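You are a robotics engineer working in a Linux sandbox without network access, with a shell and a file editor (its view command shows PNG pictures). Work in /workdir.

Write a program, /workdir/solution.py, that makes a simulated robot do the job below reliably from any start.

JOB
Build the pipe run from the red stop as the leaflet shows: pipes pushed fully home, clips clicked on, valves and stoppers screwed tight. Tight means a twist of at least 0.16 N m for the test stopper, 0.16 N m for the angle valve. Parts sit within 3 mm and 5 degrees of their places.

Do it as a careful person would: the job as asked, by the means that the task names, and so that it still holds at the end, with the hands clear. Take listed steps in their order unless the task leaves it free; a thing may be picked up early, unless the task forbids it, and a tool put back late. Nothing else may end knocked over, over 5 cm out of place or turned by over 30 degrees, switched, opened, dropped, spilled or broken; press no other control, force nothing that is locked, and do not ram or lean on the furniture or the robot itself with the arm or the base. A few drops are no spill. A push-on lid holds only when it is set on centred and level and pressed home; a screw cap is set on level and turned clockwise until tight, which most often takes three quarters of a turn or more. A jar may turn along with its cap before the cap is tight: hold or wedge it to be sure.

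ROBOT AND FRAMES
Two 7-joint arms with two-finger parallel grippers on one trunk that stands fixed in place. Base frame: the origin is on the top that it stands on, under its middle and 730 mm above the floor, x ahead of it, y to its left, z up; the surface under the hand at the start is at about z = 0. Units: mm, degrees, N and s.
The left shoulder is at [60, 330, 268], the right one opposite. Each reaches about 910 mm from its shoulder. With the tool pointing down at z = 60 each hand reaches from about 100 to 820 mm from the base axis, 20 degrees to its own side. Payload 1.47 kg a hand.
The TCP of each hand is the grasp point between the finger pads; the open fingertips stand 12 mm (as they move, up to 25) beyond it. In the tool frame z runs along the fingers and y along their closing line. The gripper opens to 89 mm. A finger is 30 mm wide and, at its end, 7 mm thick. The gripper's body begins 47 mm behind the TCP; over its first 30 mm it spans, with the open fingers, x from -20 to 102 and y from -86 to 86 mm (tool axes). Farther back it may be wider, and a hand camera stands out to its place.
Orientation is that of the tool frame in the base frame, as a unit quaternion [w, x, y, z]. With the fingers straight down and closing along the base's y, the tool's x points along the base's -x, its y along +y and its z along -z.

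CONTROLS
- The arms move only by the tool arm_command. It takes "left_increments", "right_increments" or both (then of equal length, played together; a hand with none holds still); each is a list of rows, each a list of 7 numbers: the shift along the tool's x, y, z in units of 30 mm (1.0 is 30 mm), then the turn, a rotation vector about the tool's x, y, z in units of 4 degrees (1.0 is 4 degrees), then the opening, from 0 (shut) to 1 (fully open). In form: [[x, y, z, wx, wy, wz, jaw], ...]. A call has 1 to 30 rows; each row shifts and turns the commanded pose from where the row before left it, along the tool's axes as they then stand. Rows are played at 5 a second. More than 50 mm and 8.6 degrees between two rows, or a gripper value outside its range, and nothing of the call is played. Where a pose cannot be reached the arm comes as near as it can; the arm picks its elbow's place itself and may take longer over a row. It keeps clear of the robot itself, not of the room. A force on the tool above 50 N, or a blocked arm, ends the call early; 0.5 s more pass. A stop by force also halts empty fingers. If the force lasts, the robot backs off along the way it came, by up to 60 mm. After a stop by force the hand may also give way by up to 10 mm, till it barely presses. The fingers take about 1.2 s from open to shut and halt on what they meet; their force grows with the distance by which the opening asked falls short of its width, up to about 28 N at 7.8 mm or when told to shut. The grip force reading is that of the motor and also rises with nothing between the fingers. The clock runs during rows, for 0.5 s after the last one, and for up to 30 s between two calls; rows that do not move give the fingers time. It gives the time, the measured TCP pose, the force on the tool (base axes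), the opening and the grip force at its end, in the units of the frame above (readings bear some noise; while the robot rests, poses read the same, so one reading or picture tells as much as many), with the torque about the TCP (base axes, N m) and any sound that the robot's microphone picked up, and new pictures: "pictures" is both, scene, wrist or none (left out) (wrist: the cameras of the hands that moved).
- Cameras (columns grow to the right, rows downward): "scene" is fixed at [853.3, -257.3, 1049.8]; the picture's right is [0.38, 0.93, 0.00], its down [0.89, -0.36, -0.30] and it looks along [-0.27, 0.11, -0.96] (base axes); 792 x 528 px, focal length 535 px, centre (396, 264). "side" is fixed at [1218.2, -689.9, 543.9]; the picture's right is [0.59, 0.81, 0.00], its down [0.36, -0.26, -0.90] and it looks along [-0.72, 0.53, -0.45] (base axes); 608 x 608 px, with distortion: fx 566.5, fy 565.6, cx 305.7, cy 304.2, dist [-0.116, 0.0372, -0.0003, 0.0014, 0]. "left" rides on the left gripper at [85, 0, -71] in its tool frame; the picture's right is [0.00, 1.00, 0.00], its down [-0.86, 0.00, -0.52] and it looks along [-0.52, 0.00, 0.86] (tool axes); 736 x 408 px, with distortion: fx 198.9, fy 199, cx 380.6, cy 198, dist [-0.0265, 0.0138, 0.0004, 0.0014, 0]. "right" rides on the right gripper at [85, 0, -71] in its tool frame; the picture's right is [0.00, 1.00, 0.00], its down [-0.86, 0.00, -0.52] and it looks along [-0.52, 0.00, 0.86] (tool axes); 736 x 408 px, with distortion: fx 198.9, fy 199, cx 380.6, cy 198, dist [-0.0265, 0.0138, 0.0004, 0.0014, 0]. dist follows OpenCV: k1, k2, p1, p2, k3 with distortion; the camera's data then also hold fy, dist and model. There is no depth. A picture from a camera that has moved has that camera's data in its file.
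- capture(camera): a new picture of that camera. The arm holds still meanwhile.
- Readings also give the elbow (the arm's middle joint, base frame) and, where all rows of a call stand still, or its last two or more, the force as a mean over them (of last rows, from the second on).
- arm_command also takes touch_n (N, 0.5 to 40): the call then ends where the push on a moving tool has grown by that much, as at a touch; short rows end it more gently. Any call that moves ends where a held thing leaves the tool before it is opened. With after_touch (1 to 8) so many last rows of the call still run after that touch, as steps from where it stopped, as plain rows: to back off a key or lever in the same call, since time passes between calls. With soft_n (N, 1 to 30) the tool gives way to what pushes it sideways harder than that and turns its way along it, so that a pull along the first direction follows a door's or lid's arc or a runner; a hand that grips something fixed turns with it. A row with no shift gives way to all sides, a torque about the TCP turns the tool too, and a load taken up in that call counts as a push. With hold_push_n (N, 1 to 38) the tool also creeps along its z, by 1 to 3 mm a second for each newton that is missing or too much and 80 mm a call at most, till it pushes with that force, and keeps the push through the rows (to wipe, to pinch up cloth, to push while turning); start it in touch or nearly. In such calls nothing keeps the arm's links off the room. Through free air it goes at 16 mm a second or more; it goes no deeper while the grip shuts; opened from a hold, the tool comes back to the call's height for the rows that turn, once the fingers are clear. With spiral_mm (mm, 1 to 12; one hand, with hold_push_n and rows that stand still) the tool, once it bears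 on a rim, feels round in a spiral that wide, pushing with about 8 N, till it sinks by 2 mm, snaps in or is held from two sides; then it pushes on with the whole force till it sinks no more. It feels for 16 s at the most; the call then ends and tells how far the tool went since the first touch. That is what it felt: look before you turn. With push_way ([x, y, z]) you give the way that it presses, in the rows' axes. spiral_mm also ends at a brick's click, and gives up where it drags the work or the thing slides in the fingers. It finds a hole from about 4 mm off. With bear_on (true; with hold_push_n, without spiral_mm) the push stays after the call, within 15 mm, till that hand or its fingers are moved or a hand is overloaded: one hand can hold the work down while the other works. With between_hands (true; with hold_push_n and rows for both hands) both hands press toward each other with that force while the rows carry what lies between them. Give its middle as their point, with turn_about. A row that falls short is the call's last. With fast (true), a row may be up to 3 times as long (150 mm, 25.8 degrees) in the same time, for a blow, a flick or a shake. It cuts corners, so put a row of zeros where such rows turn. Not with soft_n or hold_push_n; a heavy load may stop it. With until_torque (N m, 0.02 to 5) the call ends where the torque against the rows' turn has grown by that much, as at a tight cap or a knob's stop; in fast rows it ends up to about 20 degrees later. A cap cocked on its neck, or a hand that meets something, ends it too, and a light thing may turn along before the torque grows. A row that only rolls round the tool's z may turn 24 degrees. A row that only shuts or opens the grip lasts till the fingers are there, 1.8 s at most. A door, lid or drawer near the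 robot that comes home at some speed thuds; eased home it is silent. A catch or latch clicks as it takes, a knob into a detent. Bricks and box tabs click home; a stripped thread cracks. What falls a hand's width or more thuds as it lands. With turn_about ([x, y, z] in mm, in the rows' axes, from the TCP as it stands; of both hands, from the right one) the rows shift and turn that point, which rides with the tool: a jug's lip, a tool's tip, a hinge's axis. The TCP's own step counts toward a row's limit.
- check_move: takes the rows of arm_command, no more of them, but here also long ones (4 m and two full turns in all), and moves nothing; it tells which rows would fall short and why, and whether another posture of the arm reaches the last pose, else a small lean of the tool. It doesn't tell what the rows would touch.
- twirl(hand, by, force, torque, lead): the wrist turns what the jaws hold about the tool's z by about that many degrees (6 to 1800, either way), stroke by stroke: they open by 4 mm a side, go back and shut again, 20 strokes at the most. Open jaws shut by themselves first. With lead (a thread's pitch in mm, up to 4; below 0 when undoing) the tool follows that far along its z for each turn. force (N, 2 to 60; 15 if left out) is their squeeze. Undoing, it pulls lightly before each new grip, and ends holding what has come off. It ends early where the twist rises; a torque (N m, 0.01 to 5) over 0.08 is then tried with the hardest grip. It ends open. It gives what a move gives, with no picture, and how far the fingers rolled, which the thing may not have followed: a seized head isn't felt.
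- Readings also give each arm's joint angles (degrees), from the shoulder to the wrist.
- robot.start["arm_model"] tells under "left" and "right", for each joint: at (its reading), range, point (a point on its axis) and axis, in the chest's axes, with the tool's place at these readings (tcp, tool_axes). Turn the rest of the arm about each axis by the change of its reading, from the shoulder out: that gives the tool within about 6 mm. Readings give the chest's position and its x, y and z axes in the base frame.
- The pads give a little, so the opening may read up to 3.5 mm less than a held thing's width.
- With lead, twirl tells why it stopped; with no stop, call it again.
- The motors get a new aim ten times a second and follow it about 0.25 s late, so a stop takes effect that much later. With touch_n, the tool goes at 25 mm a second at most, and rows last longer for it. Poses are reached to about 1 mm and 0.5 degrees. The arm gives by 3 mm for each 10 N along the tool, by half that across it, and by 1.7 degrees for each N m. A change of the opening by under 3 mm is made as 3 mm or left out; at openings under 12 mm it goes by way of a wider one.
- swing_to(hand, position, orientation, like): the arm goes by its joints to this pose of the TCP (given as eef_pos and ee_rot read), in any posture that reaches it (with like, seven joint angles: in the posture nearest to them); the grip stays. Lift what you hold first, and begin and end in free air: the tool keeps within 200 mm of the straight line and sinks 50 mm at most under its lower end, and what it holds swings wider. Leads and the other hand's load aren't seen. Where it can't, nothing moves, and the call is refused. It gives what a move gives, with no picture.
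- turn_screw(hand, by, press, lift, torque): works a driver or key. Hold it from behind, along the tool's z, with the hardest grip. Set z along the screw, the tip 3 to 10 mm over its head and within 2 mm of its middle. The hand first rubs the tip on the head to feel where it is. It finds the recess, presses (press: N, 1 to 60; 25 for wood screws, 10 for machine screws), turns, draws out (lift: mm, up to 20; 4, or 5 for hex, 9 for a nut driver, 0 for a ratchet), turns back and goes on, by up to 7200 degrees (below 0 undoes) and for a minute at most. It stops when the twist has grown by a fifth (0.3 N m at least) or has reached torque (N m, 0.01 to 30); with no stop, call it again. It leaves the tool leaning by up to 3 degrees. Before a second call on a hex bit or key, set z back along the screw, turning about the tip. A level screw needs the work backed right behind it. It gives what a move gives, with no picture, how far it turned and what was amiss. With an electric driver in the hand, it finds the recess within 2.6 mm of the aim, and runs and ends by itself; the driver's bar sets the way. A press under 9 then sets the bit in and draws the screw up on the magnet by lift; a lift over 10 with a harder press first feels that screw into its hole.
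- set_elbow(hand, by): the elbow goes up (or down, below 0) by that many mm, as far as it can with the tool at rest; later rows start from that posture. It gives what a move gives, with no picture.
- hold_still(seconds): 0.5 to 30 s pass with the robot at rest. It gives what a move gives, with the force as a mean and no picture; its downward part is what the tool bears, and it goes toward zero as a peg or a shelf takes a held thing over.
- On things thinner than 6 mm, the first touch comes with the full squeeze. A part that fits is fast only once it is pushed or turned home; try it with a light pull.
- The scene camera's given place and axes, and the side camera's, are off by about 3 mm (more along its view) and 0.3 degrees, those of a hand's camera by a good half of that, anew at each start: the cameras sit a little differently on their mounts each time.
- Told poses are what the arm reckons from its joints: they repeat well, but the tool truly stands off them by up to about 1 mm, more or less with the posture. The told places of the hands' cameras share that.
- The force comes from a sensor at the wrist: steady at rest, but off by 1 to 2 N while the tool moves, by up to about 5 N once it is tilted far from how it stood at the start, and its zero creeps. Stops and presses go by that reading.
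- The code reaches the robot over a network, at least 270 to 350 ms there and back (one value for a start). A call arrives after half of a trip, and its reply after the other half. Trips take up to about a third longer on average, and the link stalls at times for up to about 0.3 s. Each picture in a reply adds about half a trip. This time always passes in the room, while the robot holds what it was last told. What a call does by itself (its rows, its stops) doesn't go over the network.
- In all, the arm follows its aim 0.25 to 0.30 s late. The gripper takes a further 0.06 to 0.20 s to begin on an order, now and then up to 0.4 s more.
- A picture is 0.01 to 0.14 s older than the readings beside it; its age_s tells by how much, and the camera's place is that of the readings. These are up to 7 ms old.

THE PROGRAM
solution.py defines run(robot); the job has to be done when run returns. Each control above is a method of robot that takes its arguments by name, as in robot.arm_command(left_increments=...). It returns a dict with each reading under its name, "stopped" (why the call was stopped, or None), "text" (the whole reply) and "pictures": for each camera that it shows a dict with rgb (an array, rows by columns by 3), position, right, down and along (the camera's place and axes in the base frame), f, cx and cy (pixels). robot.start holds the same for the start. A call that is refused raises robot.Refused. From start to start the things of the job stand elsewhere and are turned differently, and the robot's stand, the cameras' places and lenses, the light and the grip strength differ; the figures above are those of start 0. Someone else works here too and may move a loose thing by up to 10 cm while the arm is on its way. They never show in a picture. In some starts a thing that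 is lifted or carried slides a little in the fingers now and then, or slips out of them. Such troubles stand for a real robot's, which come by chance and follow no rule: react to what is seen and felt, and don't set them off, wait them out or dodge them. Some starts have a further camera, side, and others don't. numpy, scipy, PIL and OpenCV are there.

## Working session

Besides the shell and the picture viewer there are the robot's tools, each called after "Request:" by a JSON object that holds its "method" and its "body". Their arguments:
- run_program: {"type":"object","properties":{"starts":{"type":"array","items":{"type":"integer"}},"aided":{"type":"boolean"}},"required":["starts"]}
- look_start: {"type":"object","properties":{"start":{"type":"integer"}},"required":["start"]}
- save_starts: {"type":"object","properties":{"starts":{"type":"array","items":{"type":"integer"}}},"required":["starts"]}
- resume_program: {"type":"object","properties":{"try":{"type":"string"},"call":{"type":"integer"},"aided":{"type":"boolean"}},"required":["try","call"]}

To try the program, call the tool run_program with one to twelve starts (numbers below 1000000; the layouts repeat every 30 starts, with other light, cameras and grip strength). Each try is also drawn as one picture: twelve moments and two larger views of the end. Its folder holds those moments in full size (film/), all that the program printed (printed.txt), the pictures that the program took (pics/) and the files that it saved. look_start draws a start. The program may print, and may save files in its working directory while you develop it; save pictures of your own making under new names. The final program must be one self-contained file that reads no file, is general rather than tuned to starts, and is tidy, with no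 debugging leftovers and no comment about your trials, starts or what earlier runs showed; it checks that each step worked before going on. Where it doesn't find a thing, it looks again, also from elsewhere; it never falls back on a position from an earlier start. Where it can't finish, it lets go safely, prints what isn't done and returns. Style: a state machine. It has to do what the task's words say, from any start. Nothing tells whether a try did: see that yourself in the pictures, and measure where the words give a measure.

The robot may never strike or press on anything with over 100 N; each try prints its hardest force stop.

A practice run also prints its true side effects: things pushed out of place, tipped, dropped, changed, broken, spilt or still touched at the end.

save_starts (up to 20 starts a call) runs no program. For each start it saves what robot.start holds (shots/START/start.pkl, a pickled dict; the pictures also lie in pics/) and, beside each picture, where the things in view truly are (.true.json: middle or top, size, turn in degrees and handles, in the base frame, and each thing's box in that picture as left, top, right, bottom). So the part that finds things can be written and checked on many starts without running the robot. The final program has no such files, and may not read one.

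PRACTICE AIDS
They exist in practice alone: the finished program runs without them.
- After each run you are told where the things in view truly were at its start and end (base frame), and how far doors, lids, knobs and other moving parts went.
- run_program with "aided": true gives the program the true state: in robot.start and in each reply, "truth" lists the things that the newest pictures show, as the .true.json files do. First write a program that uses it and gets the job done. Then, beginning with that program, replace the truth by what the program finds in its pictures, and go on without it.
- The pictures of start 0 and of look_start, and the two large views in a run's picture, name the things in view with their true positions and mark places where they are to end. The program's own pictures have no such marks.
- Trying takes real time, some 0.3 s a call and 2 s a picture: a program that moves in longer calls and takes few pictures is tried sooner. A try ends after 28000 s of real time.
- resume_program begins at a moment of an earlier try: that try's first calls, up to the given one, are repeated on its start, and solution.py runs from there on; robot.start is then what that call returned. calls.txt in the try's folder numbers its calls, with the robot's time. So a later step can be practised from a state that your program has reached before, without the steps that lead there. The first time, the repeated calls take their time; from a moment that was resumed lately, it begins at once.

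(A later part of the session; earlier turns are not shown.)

Request:
{"method": "run_program", "body": {"starts": [26,2,13], "aided": true}}

```text
start 26: the program ran to its end; ended at 587 s after 290 calls; force stops 0; side effects: none; picture: runs/038_start26/film.png
truly, at the start (base frame, mm): brass elbow middle [382.0, -111.0, 35.0], turned -12.0 degrees; copper pipe middle [560.0, -55.0, 27.0], turned 90.0 degrees; brass tee middle [635.0, -14.0, 35.0], turned 70.0 degrees; copper pipe middle [560.0, 80.0, 27.0], turned 90.0 degrees; brass tee middle [552.0, 499.0, 30.0], turned 121.0 degrees; copper pipe middle [560.0, 215.0, 27.0], turned 90.0 degrees; brass elbow middle [369.0, 327.0, 35.0], turned -91.0 degrees; pipe clip middle [673.0, 185.0, 20.0], turned -132.0 degrees; pipe clip middle [691.0, 242.0, 20.0], turned -148.0 degrees; pipe clip middle [595.0, 98.0, 20.0], turned -174.0 degrees; test stopper middle [564.0, -298.0, 26.0], turned 127.0 degrees; angle valve middle [451.0, -306.0, 25.0], turned -173.0 degrees; angle valve middle [421.0, 488.0, 19.0], turned 146.0 degrees; test stopper middle [518.0, 397.0, 26.0], turned 46.0 degrees; mounting rail middle [465.0, 80.0, 23.0], turned 90.0 degrees; pipe run job board middle [535.0, 80.0, 14.0], turned 90.0 degrees
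truly, at the end (base frame, mm): brass elbow middle [465.0, -104.0, 39.0], turned 90.0 degrees; copper pipe middle [560.0, -55.0, 26.0], turned 90.0 degrees; brass tee middle [635.0, -14.0, 35.0], turned 70.0 degrees; copper pipe middle [560.0, 80.0, 27.0], turned 90.0 degrees; brass tee middle [552.0, 499.0, 30.0], turned 121.0 degrees; copper pipe middle [560.0, 215.0, 27.0], turned 90.0 degrees; brass elbow middle [369.0, 327.0, 35.0], turned -91.0 degrees; pipe clip middle [673.0, 185.0, 20.0], turned -128.0 degrees; pipe clip middle [691.0, 242.0, 20.0], turned -146.0 degrees; pipe clip middle [595.0, 98.0, 20.0], turned -175.0 degrees; test stopper middle [564.0, -298.0, 26.0], turned 127.0 degrees; angle valve middle [462.0, -108.0, 83.0], turned -119.0 degrees; angle valve middle [340.0, 533.0, 13.0], turned 159.0 degrees; test stopper middle [518.0, 397.0, 26.0], turned 46.0 degrees
truly, parts that move: kitchen scale tare button slides from 0 (shut) to 2 (open) mm: -0 at the start, -0 to -0 on the way, -0 at the end
The pipe run is built.

start 2: the program ran to its end; ended at 796 s after 406 calls; force stops 0; side effects: none; picture: runs/038_start2/film.png
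truly, at the start (base frame, mm): brass elbow middle [405.0, -395.0, 35.0], turned -77.0 degrees; copper pipe middle [560.0, -255.0, 27.0], turned 90.0 degrees; brass tee middle [683.0, -291.0, 35.0], turned -114.0 degrees; copper pipe middle [560.0, -120.0, 27.0], turned 90.0 degrees; brass tee middle [494.0, 210.0, 35.0], turned 115.0 degrees; copper pipe middle [560.0, 15.0, 27.0], turned 90.0 degrees; brass elbow middle [365.0, 135.0, 35.0], turned 68.0 degrees; pipe clip middle [709.0, -130.0, 20.0], turned 15.0 degrees; pipe clip middle [538.0, 99.0, 20.0], turned -60.0 degrees; pipe clip middle [606.0, 138.0, 20.0], turned 162.0 degrees; test stopper middle [411.0, -499.0, 26.0], turned 131.0 degrees; angle valve middle [696.0, -372.0, 25.0], turned 71.0 degrees; angle valve middle [571.0, 272.0, 23.0], turned 160.0 degrees; test stopper middle [696.0, 90.0, 26.0], turned -101.0 degrees; leaflet middle [229.0, -161.0, 133.0], turned 91.0 degrees; mounting rail middle [465.0, -120.0, 23.0], turned 90.0 degrees
truly, at the end (base frame, mm): brass elbow middle [464.0, -304.0, 39.0], turned 91.0 degrees; copper pipe middle [560.0, -255.0, 26.0], turned 90.0 degrees; brass tee middle [683.0, -291.0, 35.0], turned -114.0 degrees; copper pipe middle [560.0, -120.0, 27.0], turned 90.0 degrees; brass tee middle [494.0, 210.0, 35.0], turned 115.0 degrees; copper pipe middle [560.0, 15.0, 27.0], turned 90.0 degrees; brass elbow middle [365.0, 135.0, 35.0], turned 68.0 degrees; pipe clip middle [709.0, -130.0, 20.0], turned 16.0 degrees; pipe clip middle [538.0, 99.0, 20.0], turned -70.0 degrees; pipe clip middle [606.0, 138.0, 20.0], turned 164.0 degrees; test stopper middle [413.0, -496.0, 26.0], turned 49.0 degrees; angle valve middle [466.0, -307.0, 83.0], turned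 148.0 degrees; angle valve middle [534.0, 300.0, 13.0], turned 119.0 degrees; test stopper middle [692.0, 91.0, 26.0], turned 177.0 degrees; kitchen scale middle [200.0, 720.0, 39.0], turned 0.0 degrees
truly, parts that move: kitchen scale tare button slides from 0 (shut) to 2 (open) mm: -0 at the start, -0 to -0 on the way, -0 at the end
valve: stopped in row 3 (left hand): the held thing left the tool; the commanded pose is now the measured one
The pipe run is built.

start 13: the program ran to its end; ended at 621 s after 319 calls; force stops 0; side effects: none; picture: runs/038_start13/film.png
truly, at the start (base frame, mm): brass elbow middle [372.0, -238.0, 35.0], turned 119.0 degrees; copper pipe middle [560.0, -55.0, 27.0], turned 90.0 degrees; brass tee middle [545.0, -244.0, 35.0], turned 60.0 degrees; copper pipe middle [560.0, 80.0, 27.0], turned 90.0 degrees; brass tee middle [677.0, 442.0, 35.0], turned 77.0 degrees; copper pipe middle [561.0, 215.0, 27.0], turned 90.0 degrees; brass elbow middle [341.0, 365.0, 32.0], turned -7.0 degrees; pipe clip middle [674.0, -28.0, 20.0], turned -152.0 degrees; pipe clip middle [685.0, -90.0, 20.0], turned 63.0 degrees; pipe clip middle [651.0, 102.0, 20.0], turned 126.0 degrees; test stopper middle [465.0, -320.0, 25.0], turned 7.0 degrees; angle valve middle [696.0, -213.0, 25.0], turned 157.0 degrees; angle valve middle [662.0, 260.0, 25.0], turned 56.0 degrees; test stopper middle [520.0, 260.0, 26.0], turned -177.0 degrees; mounting rail middle [465.0, 80.0, 23.0], turned 90.0 degrees; leaflet middle [239.0, 83.0, 133.0], turned 91.0 degrees
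truly, at the end (base frame, mm): brass elbow middle [466.0, -104.0, 39.0], turned 90.0 degrees; copper pipe middle [560.0, -55.0, 27.0], turned 90.0 degrees; brass tee middle [545.0, -244.0, 35.0], turned 60.0 degrees; copper pipe middle [560.0, 80.0, 27.0], turned 90.0 degrees; brass tee middle [677.0, 442.0, 35.0], turned 77.0 degrees; copper pipe middle [560.0, 215.0, 27.0], turned 90.0 degrees; brass elbow middle [341.0, 365.0, 32.0], turned -7.0 degrees; pipe clip middle [674.0, -28.0, 20.0], turned -152.0 degrees; pipe clip middle [685.0, -90.0, 20.0], turned 66.0 degrees; pipe clip middle [651.0, 102.0, 20.0], turned 129.0 degrees; test stopper middle [465.0, -320.0, 25.0], turned 7.0 degrees; angle valve middle [696.0, -213.0, 25.0], turned 157.0 degrees; angle valve middle [463.0, -108.0, 83.0], turned -122.0 degrees; test stopper middle [520.0, 260.0, 26.0], turned -177.0 degrees
The pipe run is built.
```

```bash
cd /workdir; for s in 26 2 13; do echo "== $s"; grep -E "glide|refused|dislodged|probe|hemmed|spiral|landed|twirl|pushed from|creep|SETBACK|hop|DISL|!" runs/038_start$s/log.txt | cut -c1-170; done; grep -c "swing" runs/038_start2/trace.txt
```

```text
== 26
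  hop elbow left cost 2.4 final True width 27 lean 0 -> 0 [ 0.  0. 60.] to [ 465. -110.   17.]
  glide off 19 [ 0. -0. -2.]
  landed 0.6 [ 0.1 -0.3  1.6] [0.1 0.3]
DISLODGE valve @166/203
  dislodged left cost 0.6 [-1.  0.  0.] [-41.7  -0.7   0.1] [ 0.3 -0.1  0.1]
  hop valve right cost 15.2 final False width 30 lean 17 -> 70 [16.  0. 66.] to [ 634. -219.   15.]
  glide off 15 [-1.  0. -0.]
  landed 1.9 [-0.1  0.1  1.6] [0.3 0.4]
  probe [1.5 0.3 0. ] [-3.4  0.   2.1]
  probe [-1.5 -0.6  0.1] [2.5 0.4 1.5]
  hemmed True closing [-0.94 -0.35  0.01]
  hop valve right cost 1.8 final True width 30 lean 0 -> 0 [ 0.  0. 69.] to [ 465. -110.   53.]
  landed 5.9 [-0.2  0.   0.8] [0.1 0.6]
  probe [1.3 0.3 0.1] [-3.9 -0.3  2.7]
  probe [-1.6  0.2  0.3] [2.3 0.4 0.6]
  hemmed True closing [ 1.  0. -0.]
  twirl fingers rolled: 1076.0 | strokes: 8 | stopped: the twist at the wrist rose to the torque asked for [ 465.1 -110.1  122.5]
  creep -0.1
  pushed from behind [-16.8  -0.3   1.1] [-1.1  6.5  3. ]
  creep of the run 1.5
  pushed from behind [-16.3  -0.3   1.5] [-2.5  8.9  4.2]
  creep of the run 1.2
== 2
  hop elbow right cost 5.8 final True width 27 lean 0 -> 0 [ 0.  0. 60.] to [ 465. -310.   17.]
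  glide off 17 [1. 0. 0.]
  landed 0.3 [0.1 0.2 1.4] [0.3 0.1]
DISLODGE valve @134/168
  dislodged left cost -0.2 [1.  0.3 0. ] [40.6 10.4 -0.1] [ 0.1  0.4 -0.4]
  hop valve left cost 28.2 final False width 30 lean 18 -> 8 [-5. 19. 60.] to [ 396. -133.   26.]
  ! left stopped in row 3 (left hand): the held thing left the tool; the commanded pose is now the measured one @207
SETBACK stopped in row 3 (left hand): the held thing left the tool; the commanded pose is now the measured one @207/252
  hop valve right cost 26.2 final False width 30 lean 7 -> 7 [-8. 14. 60.] to [ 609. -281.   27.]
  landed -0.5 [0.1 0.2 1.8] [0.3 0.7]
  hop valve right cost 25.6 final False width 30 lean 7 -> 7 [-10.  17.  60.] to [ 600. -275.   27.]
  landed -0.7 [ 0.4 -0.2  1.7] [0.2 0. ]
  hop valve right cost 25.7 final False width 62 lean 8 -> 8 [-8. 13. 31.] to [ 630. -281.   27.]
  landed -0.5 [ 0.4 -0.1  1.8] [ 0.6 -0.4]
  hop valve right cost 18.1 final False width 30 lean 17 -> 70 [-8. 14. 66.] to [ 635. -340.   16.]
  glide off 24 [ 0. -0.  0.]
  glide off 23 [-0.  0.  0.]
  landed 0.5 [0.  0.4 1.2] [-0.2  0.5]
  probe [ 2.  -0.1 -0.4] [-2.8  0.4  1.7]
  probe [-1.8  0.2 -0.2] [ 5.4 -1.2 -1.5]
  hemmed True closing [-1.   -0.01 -0.  ]
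  hop valve right cost 2.3 final True width 30 lean 0 -> 0 [ 0.  0. 69.] to [ 465. -310.   53.]
  landed 6.2 [0.1 0.4 1.1] [ 0.4 -0. ]
  probe [3.3 0.3 0.4] [-3.3  0.8  2.1]
  probe [-0.8 -0.5 -0.1] [ 3.4  0.6 -0.7]
  hemmed True closing [1.   0.02 0.  ]
  twirl fingers rolled: 1068.0 | strokes: 8 | stopped: the twist at the wrist rose to the torque asked for [ 465.3 -310.1  122.2]
  creep 0.2
  pushed from behind [-16.1  -0.6   2.1] [-0.7  9.3  4.3]
  creep of the run 1.7
  pushed from behind [-16.3  -0.1   1.3] [-3.3  9.7  4.2]
  creep of the run 1.9
== 13
  hop elbow left cost 2.4 final True width 27 lean 0 -> 0 [ 0.  0. 60.] to [ 466. -109.   16.]
  landed 0.9 [-0.1  0.1  1.2] [ 0.3 -0.2]
DISLODGE valve @145/171
  dislodged left cost 0.4 [-0.7 -0.7  0. ] [-29.  -29.6   0.9] [ 0.5 -0.1  2.1]
  hop valve left cost 25.6 final False width 30 lean 7 -> 8 [-8. 14. 60.] to [ 521. -109.   26.]
  landed -0.5 [0.1 0.  1.1] [0.8 0.1]
  hop valve right cost 16.7 final False width 30 lean 18 -> 70 [-8. 14. 66.] to [ 636. -141.   16.]
  landed -0.1 [-0.2  0.   1.4] [0.1 0.3]
  probe [1.4 0.1 0. ] [-2.8  0.3  2.3]
  probe [-2.  -0.1  0.1] [ 5.7  0.4 -0.3]
  hemmed True closing [-0.94 -0.34  0.01]
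  hop valve right cost 1.8 final True width 30 lean 0 -> 0 [ 0.  0. 69.] to [ 465. -110.   53.]
  glide off 15 [ 0. -0. -0.]
  landed 5.5 [0.1 0.3 1.1] [-0.  -0.2]
  probe [ 2.1  0.  -0.2] [-4.1 -0.1  1.1]
  probe [-1.4 -0.1  0.1] [2.3 0.2 0.9]
  hemmed True closing [1. 0. 0.]
  twirl fingers rolled: 1075.0 | strokes: 8 | stopped: the twist at the wrist rose to the torque asked for [ 465.4 -111.1  123.6]
  creep -0.9
  pushed from behind [-16.4  -0.6   2.1] [-2.  11.7  5.9]
  creep of the run 1.7
  pushed from behind [-15.9  -0.1   1.3] [-2.9  9.5  5. ]
  creep of the run 1.6
85
```

```bash
cd /workdir; for s in 26 2 13; do grep -E "measure|verify|  bench" runs/038_start$s/log.txt | cut -c1-170; done; python - <<'E'
import glob,re,collections
for f in sorted(glob.glob('/workdir/runs/037_*/log.txt')):
    st=None; c=collections.OrderedDict()
    for l in open(f):
        if l.startswith('PLAN'): st=l[5:l.index('@')].strip()
        if l.startswith('  hop'): c.setdefault(st,[]).append('%.0f'%float(l.split()[4]))
    print(f[14:-8],' | '.join(k[0]+':'+','.join(v) for k,v in c.items() if k[0] in 'cvs'))
E
```

```text
  bench [534.7  80.6   0.1] [ 0.   -0.02 90.13] rail [464.4  80.3   0.5] [ 0.01 -0.03 90.14] (np.float64(0.73660352714444), np.float64(3093.2794915269233))
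  verify plain 0.88 [0.1 0.2 0.2] [0.2 0.1 0.1] #14 at [ 465. -104.   40.] err [-0.  -0.3  0.7] tilt 0/0
  measure elbow [-190.1    0.    16.8] #30 at [ 464. -104.   40.] err [-0.8  0.3  0.7] tilt 0/0
  measure elbow [-189.1    0.    16.3] #33 at [ 465. -103.   40.] err [-0.3  0.3  0.7] tilt 0/0
  verify plain 1.06 [-0.2  0.1  0.1] [ 0.1  0.1 60.7] #33 at [ 462. -107.   84.] err [-0.4  0.8  0.7] tilt 0/0
  measure elbow [-188.8    0.4   16.2] #36 at [ 465. -104.   40.] err [-0.4  0.3  0.7] tilt 0/0
  measure elbow [-189.1    0.2   16.2] #39 at [ 465. -104.   40.] err [-0.1  0.2  0.7] tilt 0/0
  bench [ 536.4 -120.     1. ] [-0.08 -0.04 89.89] rail [ 465.3 -120.1    0.7] [-0.08 -0.04 90.03] (np.float64(0.6466534084961241), np.float64(1467.7505622214994))
  verify plain 1.07 [ 0.2 -0.   0.4] [-0.2 -0.1  1.1] #11 at [ 465. -304.   40.] err [0.3 0.1 0.7] tilt 0/0
  ! left stopped in row 3 (left hand): the held thing left the tool; the commanded pose is now the measured one @207
SETBACK stopped in row 3 (left hand): the held thing left the tool; the commanded pose is now the measured one @207/252
  measure elbow [-189.9    0.2   15.9] #46 at [ 465. -304.   40.] err [ 0.5 -0.3  0.7] tilt 0/0
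  measure elbow [-189.4   -0.1   16.2] #49 at [ 465. -303.   40.] err [1.1 0.5 0.8] tilt 0/0
  verify plain 0.92 [-0.   0.2  0.1] [ -0.1  -0.  -32.8] #49 at [ 467. -306.   84.] err [0.8 0.6 0.8] tilt 0/0
  measure elbow [-188.6   -0.1   16.1] #52 at [ 466. -303.   40.] err [0.5 0.  0.8] tilt 0/0
  measure elbow [-188.4    0.1   16.2] #55 at [ 465. -303.   40.] err [0.9 0.8 0.9] tilt 0/0
  bench [535.6  79.5  -0.2] [-0.02 -0.01 89.85] rail [465.3  79.8  -0. ] [-0.02 -0.02 89.92] (np.float64(0.6166934698336032), np.float64(2673.84105315285))
  verify plain 0.91 [0.6 0.8 0.3] [ 0.2 -0.   0.3] #14 at [ 465. -104.   40.] err [ 0.8 -0.4  1.1] tilt 0/0
  measure elbow [-189.9    0.6   17.5] #33 at [ 464. -104.   40.] err [-0.   0.2  1.1] tilt 0/0
  measure elbow [-189.3   -0.1   16.7] #36 at [ 465. -104.   40.] err [0.1 0.3 1. ] tilt 0/0
  verify plain 0.79 [-0.5 -0.1 -0. ] [ 0.3  0.6 60.9] #36 at [ 462. -108.   84.] err [ 0.1 -0.3  1. ] tilt 1/0
  measure elbow [-188.6    0.3   16.1] #39 at [ 466. -104.   40.] err [0.7 0.  1.1] tilt 0/0
  measure elbow [-188.7    0.1   16.2] #42 at [ 466. -104.   40.] err [-0.1 -0.3  1.2] tilt 0/0
037_start0 c:20,6 | c:20,10 | c:5 | v:26,17,2 | v:16,2 | s:20,13,2 | s:20,12,2
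037_start10 c:7 | c:5 | c:7 | v:17,2 | v:13,2 | s:16,2 | s:14,2
037_start13 
037_start19 c:5 | c:6 | c:7 | v:16,2 | v:2,26,14,2 | s:12,13,2 | s:12,2
037_start2 c:20,12,2,2 | c:26,12,1 | c:7,8,10,9,9,10
037_start22 c:20,5 | c:7 | c:9 | v:25,24,24,24,24,24,24,24,24,24,24,24,24,24,24,24,24,25,15,16,27,19,2 | v:30,15,2,2 | s:21,23,13,2
037_start24 c:6 | c:8 | c:20,12,2 | v:18,2 | v:17,2 | s:19,12,12,14,2 | s:29,14,15,16,2,22,13,14,14,13
037_start26 c:4 | c:13,1 | c:7 | v:15,2
037_start3 c:22,12,1 | c:14,1 | c:15,17,2 | v:26,25,25,17,2 | v:27,15,2 | s:12,2 | s:12,2
037_start5 c:22,5 | c:13,1 | c:12,1 | v:26,15,2 | v:13,2,2 | s:22,13,2 | s:12,2
```

```bash
cd /workdir; grep -A400 "^FIND valve on tee 1" runs/037_start22/log.txt | grep -E "recognise chrome|hop" | head -44 | cut -c1-150; grep -E "recognise chrome|hop" runs/038_start2/log.txt | cut -c1-150;  grep -E "recognise chrome|hop valve" runs/037_start3/log.txt | cut -c1-150
```

```text
  recognise chrome valve plain 1.12 ev 390 tumbled #114 at [ 697. -322.   29.] err [1.2 0.5 4.4] tilt 87/87
  hop valve right cost 24.6 final False width 30 lean 7 -> 5 [ 8. 14. 60.] to [ 621. -134.   26.]
  recognise chrome valve plain 1.02 ev 354  #119 at [ 622. -103.   25.] err [1.  0.4 0.1] tilt 88/87
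  hop valve right cost 24.3 final False width 30 lean 5 -> 8 [-8. 14. 60.] to [ 610. -132.   27.]
  recognise chrome valve plain 1.09 ev 399  #124 at [ 620. -101.   26.] err [0.2 0.5 0.6] tilt 88/87
  hop valve right cost 24.2 final False width 62 lean 8 -> 8 [-6. 10. 31.] to [ 610. -132.   26.]
  recognise chrome valve plain 1.01 ev 342  #129 at [ 620. -103.   25.] err [-0.2  1.   0.2] tilt 88/87
  hop valve right cost 24.2 final False width 62 lean 8 -> 8 [-6. 10. 31.] to [ 609. -132.   26.]
  recognise chrome valve plain 1.06 ev 379  #134 at [ 621. -102.   26.] err [-0.4  0.6  0.7] tilt 88/87
  hop valve right cost 24.2 final False width 62 lean 8 -> 8 [-6. 10. 31.] to [ 610. -132.   26.]
  recognise chrome valve plain 1.10 ev 404  #139 at [ 621. -103.   26.] err [0.2 1.3 0.8] tilt 88/87
  hop valve right cost 24.2 final False width 62 lean 7 -> 8 [-6. 10. 31.] to [ 610. -132.   27.]
  recognise chrome valve plain 1.03 ev 363  #144 at [ 620. -102.   26.] err [0.3 1.1 0.6] tilt 88/87
  hop valve right cost 24.2 final False width 62 lean 7 -> 8 [-6. 10. 31.] to [ 610. -132.   26.]
  recognise chrome valve plain 1.04 ev 364  #149 at [ 620. -103.   26.] err [0.4 1.3 0.9] tilt 88/87
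  hop valve right cost 24.2 final False width 62 lean 8 -> 8 [-6. 10. 31.] to [ 610. -132.   27.]
  recognise chrome valve plain 0.99 ev 336  #154 at [ 621. -102.   26.] err [0.  0.9 0.8] tilt 88/87
  hop valve right cost 24.2 final False width 62 lean 7 -> 8 [-6. 10. 31.] to [ 610. -132.   26.]
  recognise chrome valve plain 1.01 ev 344  #159 at [ 621. -103.   26.] err [-0.1  1.1  0.9] tilt 88/87
  hop valve right cost 24.2 final False width 62 lean 8 -> 8 [-6. 10. 31.] to [ 610. -132.   26.]
  recognise chrome valve plain 1.10 ev 404  #164 at [ 621. -102.   26.] err [0.  0.5 0.5] tilt 88/87
  hop valve right cost 24.2 final False width 62 lean 8 -> 8 [-6. 10. 31.] to [ 610. -132.   27.]
  recognise chrome valve plain 1.04 ev 370  #169 at [ 621. -102.   26.] err [-0.3  0.6  0.6] tilt 88/87
  hop valve right cost 24.2 final False width 62 lean 8 -> 8 [-6. 10. 31.] to [ 610. -132.   26.]
  recognise chrome valve plain 1.09 ev 399  #174 at [ 621. -102.   26.] err [-0.   0.6  0.6] tilt 88/87
  hop valve right cost 24.2 final False width 62 lean 7 -> 8 [-6. 10. 31.] to [ 610. -132.   26.]
  recognise chrome valve plain 1.07 ev 388  #179 at [ 621. -102.   26.] err [0.3 0.7 1. ] tilt 87/87
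  hop valve right cost 24.3 final False width 62 lean 7 -> 8 [-6. 10. 31.] to [ 610. -132.   26.]
  recognise chrome valve plain 1.01 ev 346  #184 at [ 620. -103.   25.] err [0.2 1.  0.3] tilt 88/87
  hop valve right cost 24.2 final False width 62 lean 7 -> 8 [-6. 10. 31.] to [ 610. -132.   26.]
  recognise chrome valve plain 1.04 ev 368  #189 at [ 621. -103.   26.] err [0.6 1.  0.6] tilt 88/87
  hop valve right cost 24.2 final False width 62 lean 8 -> 8 [-6. 10. 31.] to [ 610. -132.   27.]
  recognise chrome valve plain 0.25 ev -192 tumbled #193 at [635. -99.  38.] err [-43.1  48.3  13.5] tilt 45/87
  recognise chrome valve plain 1.01 ev 344  #196 at [ 676. -144.   31.] err [-2.2  3.1  6.1] tilt 87/87
  hop valve right cost 24.1 final False width 30 lean 7 -> 3 [20.  0. 60.] to [610. -88.  27.]
  recognise chrome valve plain 1.05 ev 359  #204 at [622. -60.  25.] err [ 0.5  0.6 -0.3] tilt 88/87
  hop valve right cost 25.1 final False width 62 lean 9 -> 8 [ -4. -15.  31.] to [ 611. -132.   27.]
  recognise chrome valve plain 1.04 ev 355  #209 at [ 621. -103.   26.] err [-0.1  1.2  0.5] tilt 87/87
  hop valve left cost 14.9 final False width 30 lean 18 -> 70 [ -8. -14.  66.] to [ 636. -192.   16.]
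  recognise chrome valve plain 0.99 ev 322  #213 at [ 621. -103.   25.] err [-0.2  1.2  0.2] tilt 87/87
  hop valve left cost 15.8 final False width 30 lean 18 -> 70 [ -8. -14.  66.] to [ 636. -192.   16.]
  recognise chrome valve plain 0.98 ev 310  #217 at [ 621. -103.   25.] err [-0.3  0.8  0.4] tilt 87/87
  hop valve right cost 27.1 final False width 30 lean 9 -> 8 [ -4. -16.  60.] to [621. -91.  27.]
  recognise chrome valve plain 1.07 ev 358  #222 at [621. -59.  26.] err [-0.   1.2  0.5] tilt 87/87
  hop elbow right cost 5.8 final True width 27 lean 0 -> 0 [ 0.  0. 60.] to [ 465. -310.   17.]
  recognise chrome valve plain 1.11 ev 386 tumbled #14 at [571. 273.  24.] err [0.1 0.9 1.3] tilt 96/97
  recognise chrome valve plain 1.09 ev 368 tumbled #17 at [597. 284.  23.] err [-0.2  0.9  1.4] tilt 108/108
  hop valve left cost 28.2 final False width 30 lean 18 -> 8 [-5. 19. 60.] to [ 396. -133.   26.]
  recognise chrome valve plain 0.29 ev -105 tumbled #21 at [585. 306.  31.] err [50.8  6.  18.3] tilt 151/87
  recognise chrome valve plain 1.03 ev 349  #24 at [ 696. -372.   25.] err [0.5 0.2 0.4] tilt 88/87
  hop valve right cost 26.2 final False width 30 lean 7 -> 7 [-8. 14. 60.] to [ 609. -281.   27.]
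  recognise chrome valve plain 1.10 ev 409  #29 at [ 621. -251.   26.] err [0.2 0.3 0.5] tilt 87/87
  hop valve right cost 25.6 final False width 30 lean 7 -> 7 [-10.  17.  60.] to [ 600. -275.   27.]
  recognise chrome valve plain 1.14 ev 429  #34 at [ 620. -251.   26.] err [0.3 0.5 0.7] tilt 87/87
  hop valve right cost 25.7 final False width 62 lean 8 -> 8 [-8. 13. 31.] to [ 630. -281.   27.]
  recognise chrome valve plain 0.96 ev 295  #39 at [ 620. -252.   25.] err [ 0.3 -0.1  0.3] tilt 86/87
  hop valve right cost 18.1 final False width 30 lean 17 -> 70 [-8. 14. 66.] to [ 635. -340.   16.]
  recognise chrome valve plain 0.91 ev 383  #44 at [ 638. -341.   47.] err [ 0.9 -0.   0.9] tilt 1/0
  hop valve right cost 2.3 final True width 30 lean 0 -> 0 [ 0.  0. 69.] to [ 465. -310.   53.]
  recognise chrome valve plain 1.07 ev 365  #138 at [ 566. -389.   25.] err [ 0.5 -0.7 -0.1] tilt 88/87
  hop valve right cost 25.5 final False width 62 lean 9 -> 8 [-4. 15. 31.] to [ 521. -211.   26.]
  recognise chrome valve plain 0.96 ev 297  #143 at [ 532. -241.   25.] err [ 0.4 -0.2 -0.4] tilt 88/87
  hop valve right cost 24.8 final False width 62 lean 9 -> 8 [-4. 15. 31.] to [ 521. -211.   26.]
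  recognise chrome valve plain 0.93 ev 279  #148 at [ 532. -240.   25.] err [ 0.8 -0.  -0.3] tilt 88/87
  hop valve right cost 24.8 final False width 62 lean 9 -> 8 [-4. 15. 31.] to [ 521. -211.   26.]
  recognise chrome valve plain 0.93 ev 280  #153 at [ 532. -241.   25.] err [ 0.8 -0.4  0.2] tilt 87/87
  hop valve right cost 17.0 final False width 30 lean 18 -> 70 [-8. 14. 66.] to [ 636. -242.   16.]
  recognise chrome valve plain 0.85 ev 317 tumbled #158 at [ 640. -244.   47.] err [ 0.8 -1.   0.7] tilt 2/0
  hop valve right cost 1.8 final True width 30 lean 0 -> 0 [ 0.  0. 69.] to [466. -94.  53.]
  recognise chrome valve plain 1.14 ev 407 tumbled #166 at [696. 294.  25.] err [1.1 0.9 0.2] tilt 87/87
  hop valve left cost 27.1 final False width 30 lean 7 -> 8 [-8. 14. 60.] to [530. 166.  26.]
  recognise chrome valve plain 1.08 ev 381  #171 at [531. 196.  25.] err [1.3 0.4 0.4] tilt 87/87
  hop valve left cost 14.8 final False width 30 lean 17 -> 70 [-8. 14. 66.] to [636. 198.  16.]
  recognise chrome valve plain 1.08 ev 551  #176 at [634. 201.  47.] err [0.6 0.8 1.1] tilt 1/0
  hop valve left cost 1.8 final True width 30 lean 0 -> 0 [ 0.  0. 69.] to [467.  26.  53.]
```

```bash
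cd /workdir; wc -l src/*.py; cat mk; cat src/h_planner.py
```

```text
  330 src/a_base.py
   84 src/b_shapes.py
   43 src/c_models.py
  122 src/d_vision.py
   30 src/dev.py
   88 src/e_survey.py
  104 src/f_kinds.py
  138 src/g_world.py
  126 src/h_planner.py
   80 src/i_hand.py
  602 src/j_job.py
   24 src/t_clip.py
   32 src/t_collect.py
    8 src/t_valve.py
 1811 total
#!/bin/bash
cd /workdir; M="src/a_base.py src/b_shapes.py src/c_models.py src/d_vision.py src/e_survey.py src/f_kinds.py src/g_world.py src/h_planner.py src/i_hand.py src/j_job.py"
if [ "$1" = final ]; then cat $M | grep -v '#DEV' > solution.py; else cat $M src/dev.py $1 > solution.py; fi
python -c "import ast;ast.parse(open('solution.py').read())"; python -m pyflakes solution.py 2>/dev/null | head


# ----------------------------------------------------------------- planning

def strain(terrain, arm, tools, widths):
    """How awkward it is to hold the tool so, infinite where it can't be done, and the leeway for the fingers."""
    costs, leeways = np.full(len(tools), np.inf), np.full(len(tools), 3.0)
    lean, ease = angle_between(tools[:, :3, 2], -Z), np.zeros(len(tools))
    upright = (lean < 73) & (np.abs(tools[:, 2, 1]) < 0.18)
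    ease[upright] = arm.ease(tools[upright])
    for width, (leeway, extra) in product(np.unique(widths), ((6, 0), (3, 2))):
        left = np.flatnonzero((widths == width) & (ease > 0) & np.isinf(costs))
        for some in np.array_split(left, len(left) // 300 + 1):
            room = terrain.room(apply(tools[some], hand_points(width, leeway)))
            costs[some], leeways[some] = extra + np.array([np.inf, 2, 0.7, 0])[np.int32(room)], leeway
    return costs + 3 * np.exp(-np.maximum(ease, 0) / 8) + (lean / 55) ** 2 + 5 * np.abs(tools[:, 2, 1]), leeways


@dataclass
class Hop:
    """One carry: an arm takes the part with a grasp and sets it down, at its goal or to take it afresh."""
    cost: float
    arm: Arm
    grasp: np.void
    target: np.ndarray
    final: bool


class Planner:
    """Finds the carries that bring a part from how it lies to its goal."""

    HOP_COST = 5

    def __init__(self, arms, terrain, bench, kind, goal, entry, luck):
        self.arms, self.terrain, self.kind, self.goal, self.entry, self.luck = arms, terrain, kind, goal, entry, luck
        yaws, self.outline = turns(Z, range(0, 360, 20)), kind.shape.points[::5]
        self.spots = every([bench @ shift(*spot) for spot in grid(both(350), (-130, 140), 45, BOARD_TOP).reshape(-1, 3)], yaws)
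        self.stages = [self.free_places(tipped(down, -Z)) for down in kind.downs]
        if kind.screws:
            holes = every(bench @ BLOCKS @ shift(z=BLOCK_TOP - THREAD), yaws)
            self.stages[0] = holes[terrain.above(apply(holes, self.outline[self.outline[:, 2] > THREAD]), 4) > -1]

    def free_places(self, pose):
        """The poses on open board that are tilted like this one."""
        poses = self.spots @ self.kind.resting(pose)
        return poses[self.terrain.above(apply(poses, self.outline), 8) > -1]

    def best(self, arm, grasps, costs, targets, offsets=((0, 0, 0),)):
        """For each target, the cheapest of the grasps with which the arm can put the part there."""
        if not len(grasps):
            return []
        tools, widths = every(targets, grasps["pose"]), np.tile(grasps["width"], len(targets))
        worst = np.max([strain(self.terrain, arm, shift(*offset) @ tools, widths)[0] for offset in offsets], axis=0)
        totals = worst.reshape(len(targets), -1) + costs + self.luck(len(costs)) + self.luck((len(targets), 1))
        return [(total.min(), grasps[total.argmin()], target) for total, target in zip(totals, targets)
                if np.isfinite(total.min())]

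    def holds(self, pose):
        """For each arm, the grasps by which it can take the part as it lies, with their costs."""
        grasps = self.kind.grasps
        for arm in self.arms:
            costs = strain(self.terrain, arm, pose @ grasps["pose"], grasps["width"])[0] + grasps["flaw"]
            yield arm, grasps[np.isfinite(costs)], costs[np.isfinite(costs)]

    def handicap(self, arm, tools):
        """What it costs to drive the part home with the tool at these poses in the goal's frame."""
        if self.kind.screws:
            axial = (angle_between(tools[:, :3, 2], -Z) < 3) & (np.hypot(*tools[:, :2, 3].T) < 2)
            return np.where(axial, np.abs(tools[:, 0, 1]), np.inf)
        if self.kind is PIPE:       # the other hand needs room to hold the fitting down
            overhang = -apply(tools, hand_points(15, 0))[..., 0].min(1)
            return np.where((overhang < 63) & (arm.side * self.entry[1] > 0), overhang / 20, np.inf)
        return 4 * np.abs(tools[:, 1, 1]) * (self.kind is not CLIP)     # a push across the pads would pivot a fitting

    def finishes(self, arm, grasps, costs):
        hops = []
        for twin in turns(Z, self.kind.twins) if len(grasps) else ():
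            totals = costs + self.handicap(arm, twin @ grasps["pose"])
            few = np.argsort(totals)[:min(300, np.isfinite(totals).sum())]
            hops += [Hop(cost, arm, grasp, target, True) for cost, grasp, target
                     in self.best(arm, grasps[few], totals[few], [self.goal @ twin], (0 * X, self.entry))]
        return hops

    def stopovers(self, arm, grasps, costs, pose, stages):
        if not len(stages):
            return []
        tools = stages[0] @ grasps["pose"]
        usable = np.flatnonzero((tools[:, 2, 2] < -0.3) & (np.abs(tools[:, 2, 1]) < 0.18))
        usable = usable[apply(tools[usable], hand_points(30, 3)[::3])[..., 2].min(1) > BOARD_TOP]
        few = usable[np.argsort(costs[usable] + 3 * tools[usable, 2, 2])[:max(10, 4000 // len(stages))]]
        return [Hop(cost + (np.linalg.norm((target - pose)[:2, 3]) + 1.5 * np.linalg.norm((target - self.goal)[:2, 3])) / 250,
                    arm, grasp, target, False)
                for cost, grasp, target in self.best(arm, grasps[few], costs[few], stages)]

    def route(self, holds, pose, stops):
        """The first carry of the cheapest way with so many stops, bearing the cost of all; None if there is none."""
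        if stops == 0:
            hops = [hop for hold in holds for hop in self.finishes(*hold)]
        else:
            tries = [hop for hold, stages in product(holds, self.stages[:1] if stops == 1 else self.stages[1:])
                     for hop in self.stopovers(*hold, pose, stages)]
            tries.sort(key=lambda hop: hop.cost)
            hops = []
            for hop in tries[:4] + tries[4::len(tries) // 16 + 1]:
                onward = self.route(list(self.holds(hop.target)), hop.target, stops - 1)
                if onward:
                    hops.append(replace(hop, cost=hop.cost + self.HOP_COST + onward.cost))
                if len(hops) == 4:
                    break
        return min(hops, key=lambda hop: hop.cost, default=None)

    def aside(self, pose, away):
        """The easiest carry to any free place that is well away from a point; the part may stay tilted as it is."""
        far = [poses[np.linalg.norm((poses[:, :3, 3] - away)[:, :2], axis=1) > 110]
               for poses in (*self.stages, self.free_places(pose))]
        hops = [hop for hold, stages in product(self.holds(pose), far) for hop in self.stopovers(*hold, pose, stages)]
        return min(hops, key=lambda hop: hop.cost, default=None)

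    def plan(self, pose):
        """The next carry for a part that lies at a pose."""
        holds, hops = list(self.holds(pose)), []
        for stops in range(3):
            hops += filter(None, [self.route(holds, pose, stops)])
            if hops and min(hop.cost for hop in hops) < 9 * (stops + 1) + 3:
                break
        return min(hops, key=lambda hop: hop.cost, default=None)
```

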